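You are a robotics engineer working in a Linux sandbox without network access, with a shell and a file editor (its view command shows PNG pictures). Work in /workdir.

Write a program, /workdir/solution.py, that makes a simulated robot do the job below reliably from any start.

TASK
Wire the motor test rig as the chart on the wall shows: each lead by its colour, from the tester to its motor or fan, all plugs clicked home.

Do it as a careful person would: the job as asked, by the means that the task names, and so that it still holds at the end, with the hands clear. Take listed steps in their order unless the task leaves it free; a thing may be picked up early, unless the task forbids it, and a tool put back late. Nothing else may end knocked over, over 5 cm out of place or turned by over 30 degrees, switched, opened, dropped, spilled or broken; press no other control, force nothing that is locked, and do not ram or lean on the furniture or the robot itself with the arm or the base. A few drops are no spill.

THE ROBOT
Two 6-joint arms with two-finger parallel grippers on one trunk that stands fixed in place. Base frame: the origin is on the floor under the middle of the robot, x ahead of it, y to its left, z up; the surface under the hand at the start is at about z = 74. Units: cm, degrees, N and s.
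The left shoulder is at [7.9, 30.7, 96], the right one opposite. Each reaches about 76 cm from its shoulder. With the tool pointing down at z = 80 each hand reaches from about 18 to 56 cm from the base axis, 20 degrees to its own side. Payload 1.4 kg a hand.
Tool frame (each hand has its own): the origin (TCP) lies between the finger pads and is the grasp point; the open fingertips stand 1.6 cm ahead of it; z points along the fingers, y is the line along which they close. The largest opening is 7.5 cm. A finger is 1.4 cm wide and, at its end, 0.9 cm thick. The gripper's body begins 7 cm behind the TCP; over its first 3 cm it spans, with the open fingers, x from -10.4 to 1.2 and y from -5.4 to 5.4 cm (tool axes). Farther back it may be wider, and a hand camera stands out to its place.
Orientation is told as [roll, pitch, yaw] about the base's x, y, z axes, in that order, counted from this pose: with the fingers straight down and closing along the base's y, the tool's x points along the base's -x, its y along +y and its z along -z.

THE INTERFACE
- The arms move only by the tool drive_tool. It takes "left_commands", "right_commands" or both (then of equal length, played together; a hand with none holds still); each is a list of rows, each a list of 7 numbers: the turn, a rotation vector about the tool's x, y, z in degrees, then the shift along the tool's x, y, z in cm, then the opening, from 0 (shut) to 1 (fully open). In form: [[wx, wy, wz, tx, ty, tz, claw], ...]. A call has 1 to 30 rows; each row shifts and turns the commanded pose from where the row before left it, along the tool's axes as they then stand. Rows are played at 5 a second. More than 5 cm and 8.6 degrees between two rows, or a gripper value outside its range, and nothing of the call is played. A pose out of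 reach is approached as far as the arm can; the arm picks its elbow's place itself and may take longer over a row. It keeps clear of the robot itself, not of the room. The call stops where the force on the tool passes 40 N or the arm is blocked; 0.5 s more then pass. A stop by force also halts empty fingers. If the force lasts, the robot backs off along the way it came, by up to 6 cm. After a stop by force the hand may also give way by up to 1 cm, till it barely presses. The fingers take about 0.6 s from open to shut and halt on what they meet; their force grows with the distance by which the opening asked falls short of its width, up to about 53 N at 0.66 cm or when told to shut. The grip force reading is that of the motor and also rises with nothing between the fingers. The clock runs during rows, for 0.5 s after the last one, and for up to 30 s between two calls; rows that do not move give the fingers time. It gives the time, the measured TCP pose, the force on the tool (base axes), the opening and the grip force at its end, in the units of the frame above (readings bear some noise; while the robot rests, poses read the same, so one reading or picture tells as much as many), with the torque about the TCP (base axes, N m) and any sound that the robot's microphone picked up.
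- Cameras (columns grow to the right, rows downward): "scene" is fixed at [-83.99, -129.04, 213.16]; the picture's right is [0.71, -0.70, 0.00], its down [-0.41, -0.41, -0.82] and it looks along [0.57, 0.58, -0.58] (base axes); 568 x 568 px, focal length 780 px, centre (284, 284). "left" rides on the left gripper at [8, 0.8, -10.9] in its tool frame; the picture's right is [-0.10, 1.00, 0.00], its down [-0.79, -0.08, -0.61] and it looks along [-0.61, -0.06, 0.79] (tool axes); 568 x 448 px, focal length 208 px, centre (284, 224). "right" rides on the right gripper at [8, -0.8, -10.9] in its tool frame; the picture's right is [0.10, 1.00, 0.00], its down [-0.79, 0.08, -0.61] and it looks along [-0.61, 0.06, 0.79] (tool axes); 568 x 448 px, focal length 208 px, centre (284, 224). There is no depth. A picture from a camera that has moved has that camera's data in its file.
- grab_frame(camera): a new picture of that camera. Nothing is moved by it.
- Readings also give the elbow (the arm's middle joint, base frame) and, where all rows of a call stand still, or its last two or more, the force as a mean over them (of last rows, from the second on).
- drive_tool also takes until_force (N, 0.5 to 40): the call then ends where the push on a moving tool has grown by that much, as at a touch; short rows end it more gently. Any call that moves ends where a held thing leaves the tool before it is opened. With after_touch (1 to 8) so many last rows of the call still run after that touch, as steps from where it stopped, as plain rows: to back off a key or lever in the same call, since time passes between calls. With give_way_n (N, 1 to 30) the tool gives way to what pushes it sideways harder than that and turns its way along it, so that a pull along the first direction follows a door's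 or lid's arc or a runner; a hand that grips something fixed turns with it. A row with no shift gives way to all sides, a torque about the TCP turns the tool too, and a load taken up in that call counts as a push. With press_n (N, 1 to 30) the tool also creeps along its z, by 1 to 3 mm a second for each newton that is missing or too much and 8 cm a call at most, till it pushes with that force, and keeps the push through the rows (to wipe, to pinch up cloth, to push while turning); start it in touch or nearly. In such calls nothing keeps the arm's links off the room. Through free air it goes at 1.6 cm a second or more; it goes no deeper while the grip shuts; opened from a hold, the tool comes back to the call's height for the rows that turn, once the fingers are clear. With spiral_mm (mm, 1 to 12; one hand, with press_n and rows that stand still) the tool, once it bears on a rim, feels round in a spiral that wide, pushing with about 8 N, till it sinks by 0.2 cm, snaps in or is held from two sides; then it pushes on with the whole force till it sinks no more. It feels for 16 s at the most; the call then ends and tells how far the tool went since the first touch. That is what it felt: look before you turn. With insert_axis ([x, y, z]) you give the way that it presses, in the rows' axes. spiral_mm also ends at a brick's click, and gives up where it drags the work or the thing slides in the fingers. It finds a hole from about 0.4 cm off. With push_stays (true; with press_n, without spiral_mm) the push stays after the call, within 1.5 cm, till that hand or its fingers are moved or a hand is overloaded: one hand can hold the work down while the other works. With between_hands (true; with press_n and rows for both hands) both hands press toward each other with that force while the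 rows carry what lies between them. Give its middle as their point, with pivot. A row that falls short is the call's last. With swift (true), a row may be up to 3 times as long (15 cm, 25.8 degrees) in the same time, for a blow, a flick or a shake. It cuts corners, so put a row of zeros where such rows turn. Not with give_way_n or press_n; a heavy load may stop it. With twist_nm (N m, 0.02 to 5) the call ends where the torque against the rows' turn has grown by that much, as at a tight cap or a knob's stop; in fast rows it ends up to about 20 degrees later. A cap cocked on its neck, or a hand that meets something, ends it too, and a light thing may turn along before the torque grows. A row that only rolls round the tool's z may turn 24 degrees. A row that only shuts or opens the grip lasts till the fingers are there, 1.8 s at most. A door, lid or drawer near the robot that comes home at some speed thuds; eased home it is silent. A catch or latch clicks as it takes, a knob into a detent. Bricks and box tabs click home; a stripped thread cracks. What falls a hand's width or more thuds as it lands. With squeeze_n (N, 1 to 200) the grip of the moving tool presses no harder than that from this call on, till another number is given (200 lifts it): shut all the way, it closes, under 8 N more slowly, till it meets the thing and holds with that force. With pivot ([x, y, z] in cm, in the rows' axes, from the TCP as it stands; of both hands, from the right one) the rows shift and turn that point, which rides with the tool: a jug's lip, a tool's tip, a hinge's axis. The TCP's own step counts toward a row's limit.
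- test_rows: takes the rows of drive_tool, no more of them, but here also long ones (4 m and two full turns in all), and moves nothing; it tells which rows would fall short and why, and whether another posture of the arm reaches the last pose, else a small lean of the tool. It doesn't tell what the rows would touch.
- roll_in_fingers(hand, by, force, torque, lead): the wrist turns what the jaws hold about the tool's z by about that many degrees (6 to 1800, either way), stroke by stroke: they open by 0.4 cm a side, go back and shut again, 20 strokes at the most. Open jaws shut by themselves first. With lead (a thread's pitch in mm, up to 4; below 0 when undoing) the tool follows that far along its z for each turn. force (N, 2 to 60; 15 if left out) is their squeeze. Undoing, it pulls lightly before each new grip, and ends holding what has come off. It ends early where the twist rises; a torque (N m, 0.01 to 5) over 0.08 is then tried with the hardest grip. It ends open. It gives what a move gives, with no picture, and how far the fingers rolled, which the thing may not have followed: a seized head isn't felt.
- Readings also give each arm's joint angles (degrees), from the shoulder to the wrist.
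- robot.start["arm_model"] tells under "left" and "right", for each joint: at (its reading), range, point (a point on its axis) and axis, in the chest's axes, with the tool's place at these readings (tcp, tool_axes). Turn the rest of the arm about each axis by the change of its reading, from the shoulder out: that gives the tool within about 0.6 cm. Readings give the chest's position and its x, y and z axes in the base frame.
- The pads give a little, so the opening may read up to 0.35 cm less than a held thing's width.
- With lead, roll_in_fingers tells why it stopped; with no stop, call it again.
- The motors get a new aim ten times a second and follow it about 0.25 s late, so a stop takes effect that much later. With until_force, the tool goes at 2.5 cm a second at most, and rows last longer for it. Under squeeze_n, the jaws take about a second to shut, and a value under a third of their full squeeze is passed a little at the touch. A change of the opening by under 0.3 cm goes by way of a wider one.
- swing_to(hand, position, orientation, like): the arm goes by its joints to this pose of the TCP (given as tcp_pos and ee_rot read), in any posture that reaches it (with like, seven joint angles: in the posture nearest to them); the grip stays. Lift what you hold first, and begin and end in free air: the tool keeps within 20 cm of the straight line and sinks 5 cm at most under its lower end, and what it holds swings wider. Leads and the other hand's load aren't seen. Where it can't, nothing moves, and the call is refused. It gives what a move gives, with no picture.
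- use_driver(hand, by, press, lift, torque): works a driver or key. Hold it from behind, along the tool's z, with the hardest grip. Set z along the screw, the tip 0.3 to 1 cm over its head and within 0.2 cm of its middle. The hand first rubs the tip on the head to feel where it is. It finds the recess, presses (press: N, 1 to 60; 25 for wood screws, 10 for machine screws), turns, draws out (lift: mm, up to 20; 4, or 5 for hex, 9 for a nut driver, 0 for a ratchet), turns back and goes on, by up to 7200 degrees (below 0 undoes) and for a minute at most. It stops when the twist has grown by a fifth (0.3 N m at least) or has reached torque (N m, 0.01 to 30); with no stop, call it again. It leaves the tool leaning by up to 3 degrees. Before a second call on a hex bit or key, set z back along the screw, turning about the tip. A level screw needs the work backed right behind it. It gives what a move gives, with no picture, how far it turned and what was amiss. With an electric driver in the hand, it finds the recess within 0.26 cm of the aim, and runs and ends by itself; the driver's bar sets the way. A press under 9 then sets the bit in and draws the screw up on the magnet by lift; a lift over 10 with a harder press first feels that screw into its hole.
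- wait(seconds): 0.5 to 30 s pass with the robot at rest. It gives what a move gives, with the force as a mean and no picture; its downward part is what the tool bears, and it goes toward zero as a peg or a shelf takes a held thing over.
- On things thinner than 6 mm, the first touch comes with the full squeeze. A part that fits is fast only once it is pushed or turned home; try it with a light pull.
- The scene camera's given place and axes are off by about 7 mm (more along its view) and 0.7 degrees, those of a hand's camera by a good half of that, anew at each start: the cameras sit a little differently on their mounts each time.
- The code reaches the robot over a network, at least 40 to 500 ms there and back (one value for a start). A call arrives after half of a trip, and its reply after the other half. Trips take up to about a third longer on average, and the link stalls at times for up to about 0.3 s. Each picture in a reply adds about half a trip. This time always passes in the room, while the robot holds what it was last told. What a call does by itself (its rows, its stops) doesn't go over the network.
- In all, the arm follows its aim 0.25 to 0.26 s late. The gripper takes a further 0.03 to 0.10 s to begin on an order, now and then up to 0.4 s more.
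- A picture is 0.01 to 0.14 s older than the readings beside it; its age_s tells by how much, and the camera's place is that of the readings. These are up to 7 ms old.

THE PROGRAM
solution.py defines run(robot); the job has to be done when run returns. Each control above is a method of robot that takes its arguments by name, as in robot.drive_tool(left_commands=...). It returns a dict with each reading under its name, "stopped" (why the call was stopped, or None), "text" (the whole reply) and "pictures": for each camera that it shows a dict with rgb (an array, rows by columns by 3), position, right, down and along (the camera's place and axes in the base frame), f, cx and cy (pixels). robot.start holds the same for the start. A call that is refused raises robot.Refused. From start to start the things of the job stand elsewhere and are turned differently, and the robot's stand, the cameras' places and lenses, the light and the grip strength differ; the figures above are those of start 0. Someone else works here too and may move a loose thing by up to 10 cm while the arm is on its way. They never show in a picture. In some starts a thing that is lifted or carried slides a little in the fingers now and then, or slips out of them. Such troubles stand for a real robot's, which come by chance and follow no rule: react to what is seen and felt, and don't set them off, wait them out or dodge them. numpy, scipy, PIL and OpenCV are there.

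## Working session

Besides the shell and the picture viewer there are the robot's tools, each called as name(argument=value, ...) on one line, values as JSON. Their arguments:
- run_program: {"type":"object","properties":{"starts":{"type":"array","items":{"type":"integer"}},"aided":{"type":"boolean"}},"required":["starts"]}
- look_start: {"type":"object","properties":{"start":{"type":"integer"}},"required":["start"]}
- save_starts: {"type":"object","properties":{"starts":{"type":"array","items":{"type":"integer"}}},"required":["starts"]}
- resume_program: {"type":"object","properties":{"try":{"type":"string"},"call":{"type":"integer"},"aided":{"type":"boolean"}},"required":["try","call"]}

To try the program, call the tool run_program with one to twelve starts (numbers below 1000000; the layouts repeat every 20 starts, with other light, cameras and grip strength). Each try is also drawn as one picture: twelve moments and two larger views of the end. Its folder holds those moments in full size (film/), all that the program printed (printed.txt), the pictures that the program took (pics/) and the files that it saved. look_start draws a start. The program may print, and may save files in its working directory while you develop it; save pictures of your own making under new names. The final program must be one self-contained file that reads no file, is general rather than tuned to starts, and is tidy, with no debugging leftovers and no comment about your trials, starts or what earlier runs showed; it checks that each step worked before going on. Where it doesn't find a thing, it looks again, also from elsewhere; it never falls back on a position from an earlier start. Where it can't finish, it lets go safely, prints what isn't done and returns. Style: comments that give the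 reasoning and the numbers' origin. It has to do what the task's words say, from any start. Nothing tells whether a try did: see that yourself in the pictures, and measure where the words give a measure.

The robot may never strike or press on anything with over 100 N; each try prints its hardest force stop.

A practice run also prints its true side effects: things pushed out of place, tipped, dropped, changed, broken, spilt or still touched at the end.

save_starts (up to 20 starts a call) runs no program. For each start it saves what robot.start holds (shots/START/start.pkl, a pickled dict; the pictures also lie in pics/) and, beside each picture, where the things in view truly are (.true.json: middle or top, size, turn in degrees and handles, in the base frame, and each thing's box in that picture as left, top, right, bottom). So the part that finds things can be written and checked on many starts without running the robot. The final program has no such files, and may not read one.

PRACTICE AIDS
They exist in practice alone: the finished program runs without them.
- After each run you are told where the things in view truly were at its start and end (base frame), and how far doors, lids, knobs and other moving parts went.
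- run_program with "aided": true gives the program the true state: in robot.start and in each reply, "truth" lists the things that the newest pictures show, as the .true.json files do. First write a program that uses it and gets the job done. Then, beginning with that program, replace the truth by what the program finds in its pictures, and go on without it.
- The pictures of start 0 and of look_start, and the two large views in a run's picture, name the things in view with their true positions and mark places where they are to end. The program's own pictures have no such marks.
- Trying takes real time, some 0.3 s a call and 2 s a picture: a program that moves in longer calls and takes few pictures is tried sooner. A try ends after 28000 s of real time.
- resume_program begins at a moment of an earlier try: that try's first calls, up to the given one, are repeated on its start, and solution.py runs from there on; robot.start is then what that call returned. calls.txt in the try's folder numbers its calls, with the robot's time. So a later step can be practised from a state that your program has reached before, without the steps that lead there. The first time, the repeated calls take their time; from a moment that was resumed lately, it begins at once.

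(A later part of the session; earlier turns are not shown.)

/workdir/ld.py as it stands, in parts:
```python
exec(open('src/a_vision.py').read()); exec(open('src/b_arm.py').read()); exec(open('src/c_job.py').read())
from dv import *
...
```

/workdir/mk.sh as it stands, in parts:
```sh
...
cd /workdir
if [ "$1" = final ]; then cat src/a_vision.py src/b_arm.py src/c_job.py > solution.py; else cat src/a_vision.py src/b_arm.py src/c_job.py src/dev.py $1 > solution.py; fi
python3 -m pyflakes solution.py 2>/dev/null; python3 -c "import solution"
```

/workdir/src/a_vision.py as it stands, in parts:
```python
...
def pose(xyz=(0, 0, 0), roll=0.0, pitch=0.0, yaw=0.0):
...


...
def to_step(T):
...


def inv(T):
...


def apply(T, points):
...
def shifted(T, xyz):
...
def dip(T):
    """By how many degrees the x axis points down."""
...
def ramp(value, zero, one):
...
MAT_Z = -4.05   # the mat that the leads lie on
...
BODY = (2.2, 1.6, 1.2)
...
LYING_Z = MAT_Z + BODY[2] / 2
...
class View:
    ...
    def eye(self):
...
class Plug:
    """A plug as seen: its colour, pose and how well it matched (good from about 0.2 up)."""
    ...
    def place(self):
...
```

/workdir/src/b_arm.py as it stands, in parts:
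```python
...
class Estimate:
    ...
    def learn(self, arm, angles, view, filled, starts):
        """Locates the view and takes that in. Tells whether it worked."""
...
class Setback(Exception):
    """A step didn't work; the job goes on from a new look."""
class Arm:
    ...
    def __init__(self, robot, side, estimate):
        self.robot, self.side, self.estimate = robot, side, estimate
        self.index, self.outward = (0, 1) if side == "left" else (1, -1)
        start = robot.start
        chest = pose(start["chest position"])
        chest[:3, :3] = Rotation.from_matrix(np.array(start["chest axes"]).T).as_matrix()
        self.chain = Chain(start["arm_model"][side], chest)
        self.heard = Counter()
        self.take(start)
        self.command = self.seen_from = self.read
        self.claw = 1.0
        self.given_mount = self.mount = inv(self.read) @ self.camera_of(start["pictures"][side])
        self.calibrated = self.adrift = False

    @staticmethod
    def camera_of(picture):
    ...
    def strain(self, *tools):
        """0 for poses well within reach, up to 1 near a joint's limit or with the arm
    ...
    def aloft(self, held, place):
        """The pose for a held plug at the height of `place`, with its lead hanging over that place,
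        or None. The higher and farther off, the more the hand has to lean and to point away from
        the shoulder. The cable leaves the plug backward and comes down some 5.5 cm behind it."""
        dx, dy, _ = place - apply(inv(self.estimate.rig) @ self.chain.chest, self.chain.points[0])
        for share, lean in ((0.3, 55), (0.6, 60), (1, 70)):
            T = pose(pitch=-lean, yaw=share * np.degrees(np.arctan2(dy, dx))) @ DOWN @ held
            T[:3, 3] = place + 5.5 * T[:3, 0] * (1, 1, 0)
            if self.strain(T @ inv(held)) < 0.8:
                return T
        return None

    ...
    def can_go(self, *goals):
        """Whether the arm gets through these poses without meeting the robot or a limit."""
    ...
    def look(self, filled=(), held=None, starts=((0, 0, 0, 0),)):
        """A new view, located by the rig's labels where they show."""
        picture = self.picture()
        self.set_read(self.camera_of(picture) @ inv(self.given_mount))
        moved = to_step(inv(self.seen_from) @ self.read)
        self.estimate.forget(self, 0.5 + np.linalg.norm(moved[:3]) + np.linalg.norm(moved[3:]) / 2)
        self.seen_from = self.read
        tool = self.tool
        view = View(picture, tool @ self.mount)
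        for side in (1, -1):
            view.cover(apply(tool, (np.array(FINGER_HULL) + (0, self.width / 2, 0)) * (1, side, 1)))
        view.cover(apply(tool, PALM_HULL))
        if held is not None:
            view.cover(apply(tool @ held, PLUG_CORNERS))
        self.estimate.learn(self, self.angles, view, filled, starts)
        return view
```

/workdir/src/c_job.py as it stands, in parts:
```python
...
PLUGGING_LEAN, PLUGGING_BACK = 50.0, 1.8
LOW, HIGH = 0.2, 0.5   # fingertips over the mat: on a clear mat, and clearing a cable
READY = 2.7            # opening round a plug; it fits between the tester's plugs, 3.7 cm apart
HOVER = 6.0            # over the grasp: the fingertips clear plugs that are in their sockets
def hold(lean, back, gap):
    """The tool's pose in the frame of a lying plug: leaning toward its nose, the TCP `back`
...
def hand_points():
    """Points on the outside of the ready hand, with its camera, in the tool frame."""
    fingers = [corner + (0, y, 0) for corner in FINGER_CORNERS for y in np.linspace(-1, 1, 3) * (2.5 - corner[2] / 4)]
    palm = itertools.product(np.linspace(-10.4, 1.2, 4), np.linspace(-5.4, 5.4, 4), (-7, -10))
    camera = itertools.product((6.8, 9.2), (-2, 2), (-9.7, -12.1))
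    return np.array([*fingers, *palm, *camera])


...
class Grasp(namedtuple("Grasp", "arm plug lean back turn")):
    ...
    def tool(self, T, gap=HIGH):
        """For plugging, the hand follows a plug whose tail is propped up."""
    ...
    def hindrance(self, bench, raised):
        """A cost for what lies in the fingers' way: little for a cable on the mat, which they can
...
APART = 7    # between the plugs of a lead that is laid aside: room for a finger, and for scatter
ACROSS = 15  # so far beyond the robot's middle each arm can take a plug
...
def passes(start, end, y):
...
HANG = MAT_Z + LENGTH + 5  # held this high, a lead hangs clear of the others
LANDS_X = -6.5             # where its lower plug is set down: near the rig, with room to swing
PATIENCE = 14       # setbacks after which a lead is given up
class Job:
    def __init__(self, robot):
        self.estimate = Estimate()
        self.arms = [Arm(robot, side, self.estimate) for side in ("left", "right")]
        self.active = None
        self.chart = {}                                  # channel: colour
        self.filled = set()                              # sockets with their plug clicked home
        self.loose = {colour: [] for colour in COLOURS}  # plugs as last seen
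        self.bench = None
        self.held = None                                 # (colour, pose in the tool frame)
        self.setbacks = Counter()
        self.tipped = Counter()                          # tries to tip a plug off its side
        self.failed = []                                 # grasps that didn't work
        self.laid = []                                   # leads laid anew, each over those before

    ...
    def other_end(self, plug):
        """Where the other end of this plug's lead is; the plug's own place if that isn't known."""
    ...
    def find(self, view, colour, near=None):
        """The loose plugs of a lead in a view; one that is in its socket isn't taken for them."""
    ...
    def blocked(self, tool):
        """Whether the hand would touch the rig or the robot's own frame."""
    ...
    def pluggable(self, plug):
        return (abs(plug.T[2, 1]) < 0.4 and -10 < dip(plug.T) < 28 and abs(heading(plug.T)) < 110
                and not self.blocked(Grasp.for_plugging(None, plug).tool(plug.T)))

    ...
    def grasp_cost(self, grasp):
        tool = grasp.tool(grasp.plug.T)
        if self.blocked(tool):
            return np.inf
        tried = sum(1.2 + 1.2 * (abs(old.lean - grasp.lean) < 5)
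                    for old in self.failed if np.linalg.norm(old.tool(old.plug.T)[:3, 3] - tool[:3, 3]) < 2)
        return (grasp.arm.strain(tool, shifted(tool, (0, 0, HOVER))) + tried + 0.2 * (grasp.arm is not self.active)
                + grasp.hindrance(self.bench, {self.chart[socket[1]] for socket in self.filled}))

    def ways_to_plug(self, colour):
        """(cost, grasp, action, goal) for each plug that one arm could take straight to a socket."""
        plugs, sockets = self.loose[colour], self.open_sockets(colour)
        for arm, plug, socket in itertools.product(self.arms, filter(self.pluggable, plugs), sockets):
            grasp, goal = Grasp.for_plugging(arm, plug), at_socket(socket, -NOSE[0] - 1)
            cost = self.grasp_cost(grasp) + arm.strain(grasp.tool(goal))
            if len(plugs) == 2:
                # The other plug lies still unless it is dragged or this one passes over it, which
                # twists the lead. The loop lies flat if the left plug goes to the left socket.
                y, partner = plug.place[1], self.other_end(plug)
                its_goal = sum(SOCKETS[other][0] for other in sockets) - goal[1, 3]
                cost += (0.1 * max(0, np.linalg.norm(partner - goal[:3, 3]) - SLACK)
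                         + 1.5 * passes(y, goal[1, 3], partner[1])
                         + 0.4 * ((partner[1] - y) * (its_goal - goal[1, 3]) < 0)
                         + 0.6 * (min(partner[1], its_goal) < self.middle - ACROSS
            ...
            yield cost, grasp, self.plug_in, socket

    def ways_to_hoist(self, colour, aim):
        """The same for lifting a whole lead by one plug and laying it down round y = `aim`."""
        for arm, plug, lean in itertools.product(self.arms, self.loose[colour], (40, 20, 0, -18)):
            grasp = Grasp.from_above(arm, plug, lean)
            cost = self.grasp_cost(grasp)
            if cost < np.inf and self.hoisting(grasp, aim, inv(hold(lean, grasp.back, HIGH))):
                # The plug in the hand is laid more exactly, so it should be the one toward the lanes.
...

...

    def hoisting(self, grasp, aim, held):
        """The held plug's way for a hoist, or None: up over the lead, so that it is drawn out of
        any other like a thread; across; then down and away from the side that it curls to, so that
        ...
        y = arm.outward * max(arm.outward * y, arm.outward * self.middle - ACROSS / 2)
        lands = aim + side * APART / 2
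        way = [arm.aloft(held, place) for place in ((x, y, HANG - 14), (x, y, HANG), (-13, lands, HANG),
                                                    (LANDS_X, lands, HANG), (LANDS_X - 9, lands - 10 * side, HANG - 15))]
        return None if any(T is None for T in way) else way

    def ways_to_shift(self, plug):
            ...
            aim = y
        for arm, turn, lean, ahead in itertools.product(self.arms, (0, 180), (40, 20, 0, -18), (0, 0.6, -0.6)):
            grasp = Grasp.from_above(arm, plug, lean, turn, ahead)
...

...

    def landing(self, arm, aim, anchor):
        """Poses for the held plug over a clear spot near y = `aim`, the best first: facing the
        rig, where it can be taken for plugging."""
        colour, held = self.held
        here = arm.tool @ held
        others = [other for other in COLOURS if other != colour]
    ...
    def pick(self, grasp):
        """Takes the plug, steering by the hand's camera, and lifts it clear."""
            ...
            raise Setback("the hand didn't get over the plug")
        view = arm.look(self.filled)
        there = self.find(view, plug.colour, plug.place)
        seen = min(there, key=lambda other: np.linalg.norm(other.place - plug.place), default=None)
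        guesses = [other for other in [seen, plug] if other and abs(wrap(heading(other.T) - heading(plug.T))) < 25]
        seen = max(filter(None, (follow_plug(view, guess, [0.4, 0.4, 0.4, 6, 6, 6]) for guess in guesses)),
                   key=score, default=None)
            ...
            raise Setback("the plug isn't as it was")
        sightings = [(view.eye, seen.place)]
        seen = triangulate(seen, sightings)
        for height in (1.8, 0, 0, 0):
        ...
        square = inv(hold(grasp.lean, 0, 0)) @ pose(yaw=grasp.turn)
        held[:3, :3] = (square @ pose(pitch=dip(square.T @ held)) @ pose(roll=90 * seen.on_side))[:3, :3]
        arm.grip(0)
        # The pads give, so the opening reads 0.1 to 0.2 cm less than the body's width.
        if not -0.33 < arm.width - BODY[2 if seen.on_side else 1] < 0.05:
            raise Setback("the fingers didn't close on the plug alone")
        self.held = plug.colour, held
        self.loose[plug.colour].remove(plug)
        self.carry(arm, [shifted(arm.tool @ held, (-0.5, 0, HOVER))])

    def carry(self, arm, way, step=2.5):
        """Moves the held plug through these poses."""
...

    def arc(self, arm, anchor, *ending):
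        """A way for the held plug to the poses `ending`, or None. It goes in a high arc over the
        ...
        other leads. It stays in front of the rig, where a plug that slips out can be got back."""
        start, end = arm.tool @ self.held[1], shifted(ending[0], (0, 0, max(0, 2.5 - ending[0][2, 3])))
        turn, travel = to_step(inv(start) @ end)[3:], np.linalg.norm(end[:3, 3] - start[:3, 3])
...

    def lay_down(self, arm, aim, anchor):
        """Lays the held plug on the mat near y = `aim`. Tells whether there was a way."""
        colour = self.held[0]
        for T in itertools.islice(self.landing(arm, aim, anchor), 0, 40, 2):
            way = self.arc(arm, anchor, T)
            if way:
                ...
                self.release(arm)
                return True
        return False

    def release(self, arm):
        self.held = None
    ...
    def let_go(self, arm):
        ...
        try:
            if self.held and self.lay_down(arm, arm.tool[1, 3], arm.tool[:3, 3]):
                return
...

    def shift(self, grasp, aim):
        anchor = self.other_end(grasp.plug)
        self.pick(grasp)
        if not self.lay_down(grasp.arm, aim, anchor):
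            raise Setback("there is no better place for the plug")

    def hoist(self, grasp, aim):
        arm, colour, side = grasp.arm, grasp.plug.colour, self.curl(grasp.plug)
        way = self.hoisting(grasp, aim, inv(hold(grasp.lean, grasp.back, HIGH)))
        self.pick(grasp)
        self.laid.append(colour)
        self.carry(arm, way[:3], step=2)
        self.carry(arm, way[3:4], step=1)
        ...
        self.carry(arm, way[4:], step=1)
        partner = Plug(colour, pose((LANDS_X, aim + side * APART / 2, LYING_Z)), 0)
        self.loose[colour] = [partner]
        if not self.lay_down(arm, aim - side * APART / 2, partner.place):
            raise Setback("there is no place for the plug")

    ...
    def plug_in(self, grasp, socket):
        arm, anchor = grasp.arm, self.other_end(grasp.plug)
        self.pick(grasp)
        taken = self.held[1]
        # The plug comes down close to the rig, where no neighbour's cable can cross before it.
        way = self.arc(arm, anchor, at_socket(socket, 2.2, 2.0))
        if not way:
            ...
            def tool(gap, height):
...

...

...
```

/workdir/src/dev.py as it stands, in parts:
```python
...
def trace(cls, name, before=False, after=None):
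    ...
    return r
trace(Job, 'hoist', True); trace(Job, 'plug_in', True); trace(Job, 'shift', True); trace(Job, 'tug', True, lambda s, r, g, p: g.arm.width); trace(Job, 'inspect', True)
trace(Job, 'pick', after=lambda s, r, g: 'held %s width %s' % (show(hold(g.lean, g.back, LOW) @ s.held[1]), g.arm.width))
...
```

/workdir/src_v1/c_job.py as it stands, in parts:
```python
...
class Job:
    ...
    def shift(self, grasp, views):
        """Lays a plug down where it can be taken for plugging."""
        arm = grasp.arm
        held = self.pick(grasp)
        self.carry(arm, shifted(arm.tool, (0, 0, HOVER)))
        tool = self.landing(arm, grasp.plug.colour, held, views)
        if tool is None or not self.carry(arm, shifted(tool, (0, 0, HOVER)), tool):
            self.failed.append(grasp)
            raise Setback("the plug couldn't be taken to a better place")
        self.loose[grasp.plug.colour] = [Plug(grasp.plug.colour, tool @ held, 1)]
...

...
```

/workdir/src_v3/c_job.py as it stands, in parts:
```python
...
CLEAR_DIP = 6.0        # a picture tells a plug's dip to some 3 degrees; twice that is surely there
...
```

```bash
cd /workdir && cp -r src src_v5 && python3 - <<'EOF'
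import re
def sub(path, pairs):
    s = open(path).read()
    for a, b in pairs:
        assert s.count(a) == 1, (s.count(a), a)
        s = s.replace(a, b)
    open(path, 'w').write(s)

sub('src/b_arm.py', [
('''        moved = to_step(inv(self.seen_from) @ self.read)
''', '''        before, moved = self.tool, to_step(inv(self.seen_from) @ self.read)
'''),
('''        self.estimate.learn(self, self.angles, view, filled, starts)
        return view''', '''        self.estimate.learn(self, self.angles, view, filled, starts)
        self.correction = self.tool @ inv(before)
        return view'''),
('''        self.calibrated = self.adrift = False
''', '''        self.calibrated = self.adrift = False
        self.correction = np.eye(4)  # by which the last look moved the tool's estimate
'''),
])

sub('src/c_job.py', [
('''    camera = itertools.product((6.8, 9.2), (-2, 2), (-9.7, -12.1))
    return np.array([*fingers, *palm, *camera])''',
'''    camera = itertools.product((6.8, 9.2), (-2, 2), (-9.7, -12.1))
    wrist = itertools.product((-16, -12), np.linspace(-7, 7, 4), (-14,))
    return np.array([*fingers, *palm, *camera, *wrist])'''),
('''"""Points on the outside of the ready hand, with its camera, in the tool frame."""''',
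 '''"""Points on the outside of the ready hand, with its camera and the wrist's motors, in the tool frame."""'''),
('''LANDS_X = -6.5             #''', '''LANDS_X = -5.0             #'''),
('''        self.held = None                                 # (colour, pose in the tool frame)
''', '''        self.held = None                                 # (colour, pose in the tool frame)
        self.anchor = None                               # where the held lead's other end is
'''),
('''-10 < dip(plug.T) < 28''', '''-CLEAR_DIP < dip(plug.T) < 28'''),
('''        return (grasp.arm.strain(tool, shifted(tool, (0, 0, HOVER))) + tried + 0.2 * (grasp.arm is not self.active)
                + grasp.hindrance(self.bench, {self.chart[socket[1]] for socket in self.filled}))
''', '''        return (self.effort(grasp.arm, tool, shifted(tool, (0, 0, HOVER))) + tried + 0.2 * (grasp.arm is not self.active)
                + grasp.hindrance(self.bench, {self.chart[socket[1]] for socket in self.filled}))

    def effort(self, arm, *tools):
        """The arm's strain, and more where it works across the robot's middle: stretched out, it is softer."""
        return arm.strain(*tools) + 0.7 * ramp(arm.outward * (self.middle - tools[0][1, 3]), ACROSS / 3, ACROSS)
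'''),
('''self.grasp_cost(grasp) + arm.strain(grasp.tool(goal))''', '''self.grasp_cost(grasp) + self.effort(arm, grasp.tool(goal))'''),
('''+ 1.5 * passes(y, goal[1, 3], partner[1])''', '''+ 5 * passes(y, goal[1, 3], partner[1])'''),
('''self.loose[colour], (40, 20, 0, -18)):''', '''self.loose[colour], LEANS):'''),
('''(0, 180), (40, 20, 0, -18), (0, 0.6, -0.6))''', '''(0, 180), LEANS, (0, 0.6, -0.6))'''),
('''LOW, HIGH = 0.2, 0.5 ''', '''LEANS = (40, 20, 0, -9, -18)  # for taking a plug from above; leaning back, the hand gets closer to the rig
LOW, HIGH = 0.2, 0.5 '''),
('''        lands = aim + side * APART / 2
''', '''        lands = aim + side * (APART / 2 + 1.5)  # toppling, the plug comes back by that much
'''),
('''(LANDS_X - 9, lands - 10 * side, HANG - 15))]''', '''(LANDS_X - 9, lands - 8 * side, HANG - 15))]'''),
('''    def landing(self, arm, aim, anchor):''', '''    def landing(self, arm, aim):'''),
('''        colour, held = self.held
        here =''', '''        (colour, held), anchor = self.held, self.anchor
        here ='''),
('''        sightings = [(view.eye, seen.place)]
''', '''        sightings = [np.array([view.eye, seen.place])]
'''),
('''            view = arm.look(self.filled)
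            # Down at the mat,''', '''            view = arm.look(self.filled)
            # Over so short a way the joints are more exact than the far labels: what was seen moves along.
            sightings = [apply(arm.correction, line) for line in sightings]
            seen = Plug(plug.colour, arm.correction @ seen.T, seen.score)
            # Down at the mat,'''),
('''        if not -0.33 < arm.width - BODY[2 if seen.on_side else 1] < 0.05:
            raise Setback("the fingers didn't close on the plug alone")
        self.held = plug.colour, held
''', '''        across = [k for k in (1, 2) if -0.33 < arm.width - BODY[k] < 0.05]
        if not across:
            raise Setback("the fingers didn't close on the plug alone")
        self.held, self.anchor = (plug.colour, held @ pose(roll=90 * (across == [2]))), self.other_end(plug)
'''),
(''' @ pose(pitch=dip(square.T @ held)) @ pose(roll=90 * seen.on_side))[:3, :3]''', ''' @ pose(pitch=dip(square.T @ held)))[:3, :3]'''),
('''    def arc(self, arm, anchor, *ending):''', '''    def arc(self, arm, *ending):'''),
('''        start, end = arm.tool @ self.held[1], shifted(''', '''        anchor = self.anchor
        start, end = arm.tool @ self.held[1], shifted('''),
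('''    def lay_down(self, arm, aim, anchor):''', '''    def lay_down(self, arm, aim):'''),
('''self.landing(arm, aim, anchor), 0, 40, 2):
            way = self.arc(arm, anchor, T)''', '''self.landing(arm, aim), 0, 40, 2):
            way = self.arc(arm, T)'''),
('''self.lay_down(arm, arm.tool[1, 3], arm.tool[:3, 3]):''', '''self.lay_down(arm, arm.tool[1, 3]):'''),
('''        anchor = self.other_end(grasp.plug)
        self.pick(grasp)
        if not self.lay_down(grasp.arm, aim, anchor):''', '''        self.pick(grasp)
        if not self.lay_down(grasp.arm, aim):'''),
('''        partner = Plug(colour, pose((LANDS_X, aim + side * APART / 2, LYING_Z)), 0)
        self.loose[colour] = [partner]
        if not self.lay_down(arm, aim - side * APART / 2, partner.place):
''', '''        partner = Plug(colour, pose((LANDS_X - 3, aim + side * APART / 2, LYING_Z)), 0)
        self.anchor, y = partner.place, aim - side * APART / 2
        over = pose((LANDS_X - 5, y, MAT_Z + 10)) @ pose(roll=90 * grasp.plug.on_side)
        if not self.blocked(over @ inv(self.held[1])) and arm.can_go(over @ inv(self.held[1])):
            self.carry(arm, [over], step=1.5)
            partner = (self.find(arm.look(self.filled, self.held[1]), colour) or [partner])[0]
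        self.loose[colour], self.anchor = [partner], partner.place
        if not self.lay_down(arm, side * min(side * y, side * partner.place[1] - APART + 1.5)):
'''),
('''        arm, anchor = grasp.arm, self.other_end(grasp.plug)
        self.pick(grasp)
        taken = self.held[1]
''', '''        arm = grasp.arm
        self.pick(grasp)
        taken = self.held[1]
        in_hand = Plug(grasp.plug.colour, hold(grasp.lean, grasp.back, LOW) @ taken, 0)
        if in_hand.on_side or dip(in_hand.T) < -CLEAR_DIP - 2:
            raise Setback("the plug sits askew in the fingers")
'''),
('''way = self.arc(arm, anchor, at_socket''', '''way = self.arc(arm, at_socket'''),
])
EOF
grep -n "ways = sorted" src/c_job.py; cat hs.py | head -40; cat lf.sh; cat f.sh
```

```text
674:            ways = sorted(ways + list(kind), key=lambda way: way[0])
import sys,re,glob,pickle,numpy as np
exec(open('ld.py').read())
for d in sorted(glob.glob(f'runs/{sys.argv[1]}_start*')):
    txt=open(d+'/printed.txt').read().split('\n'); L=pickle.load(open(d+'/log.pkl','rb'))
    s=int(d.split('start')[1])
    for i,l in enumerate(txt):
        m=re.match(r'#(\d+) t\d+ hoist <(\w+) (\w+) \[(.*?)\] \[(.*?)\] s\S+ lean (\S+).*> (\S+)',l)
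        if not m: continue
        rest=[]
        for k in txt[i+1:]:
            if 'plan ->' in k: break
            rest.append(k)
        if any('lead:' in k for k in rest): continue
        sv=[k for k in rest if 'survey' in k][0]; n1=int(re.search(r'#(\d+)',sv)[1])
        arc=[k for k in rest if 'arc ->' in k][-1]; e=np.array(re.search(r'end \[(.*?)\]',arc)[1].split(),float)
        pl=[np.array(re.findall(r'-?\d+',p)[:3],float) for p in re.findall(m[3][0]+r'\((.*?)\)',sv)]
        side=['SIDE' in p for p in re.findall(m[3][0]+r'\((.*?)\)',sv)]
        aim=float(m[7]); sd=np.sign(aim-e[1])
        pl=sorted(zip(map(tuple,pl),side),key=lambda p:np.linalg.norm(p[0][:2]-e[:2]))
        print(s,m[1],m[2][0],m[3],'lean',m[6],'aim',aim,'side',sd,'held',e[:2],'|',' '.join('(%.0f,%.0f,%.0f%s)'%(*p,' SIDE'*q) for p,q in pl),'| partner off x %.0f out %.0f hd %.0f'%(pl[-1][0][0]+6.5,(pl[-1][0][1]-aim)*sd-3.5,pl[-1][0][2]*sd) if len(pl)>1 else '')
#!/bin/bash
grep -E "^#|lead:|plan|press ->|heard: (pop|thud)|blocked|force on|hardest" runs/$1/printed.txt | sed -E 's/, \{.*//; s/, set\(\)//; s/ +/ /g; s/\[ /[/g; s/ lean/ l/; s/ back [-0-9.]+//; s/ turn 0//; s/([0-9])\.[0-9]*/\1/g; s/survey -> //; s/ s0//; s/ t[0-9]+ / /; s/ tip.*//; s/ \(the readings.*//' | cut -c1-${2:-110} | awk '{ if ($0 ~ /press -> True/) {printf " OK"} else if ($0 ~ /press -> False/) {printf " no"} else if ($0 ~ /plan ->/) {sub(/.*plan -> /,""); printf "\nPLAN %s", $0} else if ($0 ~ /lead:/) {sub(/.*lead:/,""); printf " !!%s", $0} else if ($0 ~ /^ #/) {printf " {%s}", $0} else {printf "\n  %s", $0} }'; echo
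f () 
{ 
    awk -v a=$2 -v b=$3 '{ if (match($0,/#[0-9]+/)) n=substr($0,RSTART+1,RLENGTH-1)+0; if (n>=a && n<=b) print }' runs/$1/printed.txt | sed -E 's/ +/ /g; s/\[ /[/g; s/ \]/]/g; s/share [0-9.]+ //' | cut -c1-190
}
```

```bash
cd /workdir && cat > sub.py <<'EOF'
def sub(path, pairs):
    s = open(path).read()
    for a, b in pairs:
        assert s.count(a) == 1, (s.count(a), a)
        s = s.replace(a, b)
    open(path, 'w').write(s)
EOF
python3 - <<'EOF'
from sub import sub
sub('src/b_arm.py', [
('''        """The pose for a held plug at the height of `place`, with its lead hanging over that place,
        or None.''', '''        """The tool's pose that holds a plug as high as `place`, with its lead hanging over that place,
        or None.'''),
('''                return T
        return None

    def rows''', '''                return T @ inv(held)
        return None

    def rows'''),
])
sub('src/c_job.py', [
('''self.hoisting(grasp, aim, inv(hold(lean, grasp.back, HIGH))):''', '''self.hoisting(grasp, aim):'''),
('''    def hoisting(self, grasp, aim, held):
        """The held plug's way for a hoist''', '''    def hoisting(self, grasp, aim):
        """The tool's way for a hoist'''),
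('''        way = [arm.aloft(held, place)''', '''        held = inv(hold(grasp.lean, grasp.back, HIGH))
        way = [arm.aloft(held, place)'''),
('''        way = self.hoisting(grasp, aim, inv(hold(grasp.lean, grasp.back, HIGH)))
        self.pick(grasp)
        self.laid.append(colour)
''', '''        tools = self.hoisting(grasp, aim)
        self.pick(grasp)
        self.laid.append(colour)
        way = [tool @ self.held[1] for tool in tools]
'''),
('''        over = pose((LANDS_X - 5, y, MAT_Z + 10)) @ pose(roll=90 * grasp.plug.on_side)
        if not self.blocked(over @ inv(self.held[1])) and arm.can_go(over @ inv(self.held[1])):
            self.carry(arm, [over], step=1.5)
''', '''        over = grasp.tool(pose((LANDS_X - 5, y, MAT_Z + 10)))
        if not self.blocked(over) and arm.can_go(over):
            self.carry(arm, [over @ self.held[1]], step=1.5)
'''),
])
sub('src/dev.py', [
('''trace(Job, 'hoist', True);''', '''def listed(name):
    f = getattr(Job, name)
    def g(self, *a):
        ways = sorted(f(self, *a), key=lambda w: w[0])
        print('   ways', name[8:], ' | '.join('%.1f %s y%.0f l%s %s' % (c, g.arm.side[0], g.plug.place[1], g.lean, ''.join(map(str, goal))[:8] if name == 'ways_to_plug' else '') for c, g, _, goal in ways[:4] if c < 50))
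        return ways
    setattr(Job, name, g)
listed('ways_to_plug'); listed('ways_to_hoist'); listed('ways_to_shift')
trace(Job, 'hoist', True);'''),
])
EOF
./mk.sh && echo ok
```

```text
ok
```

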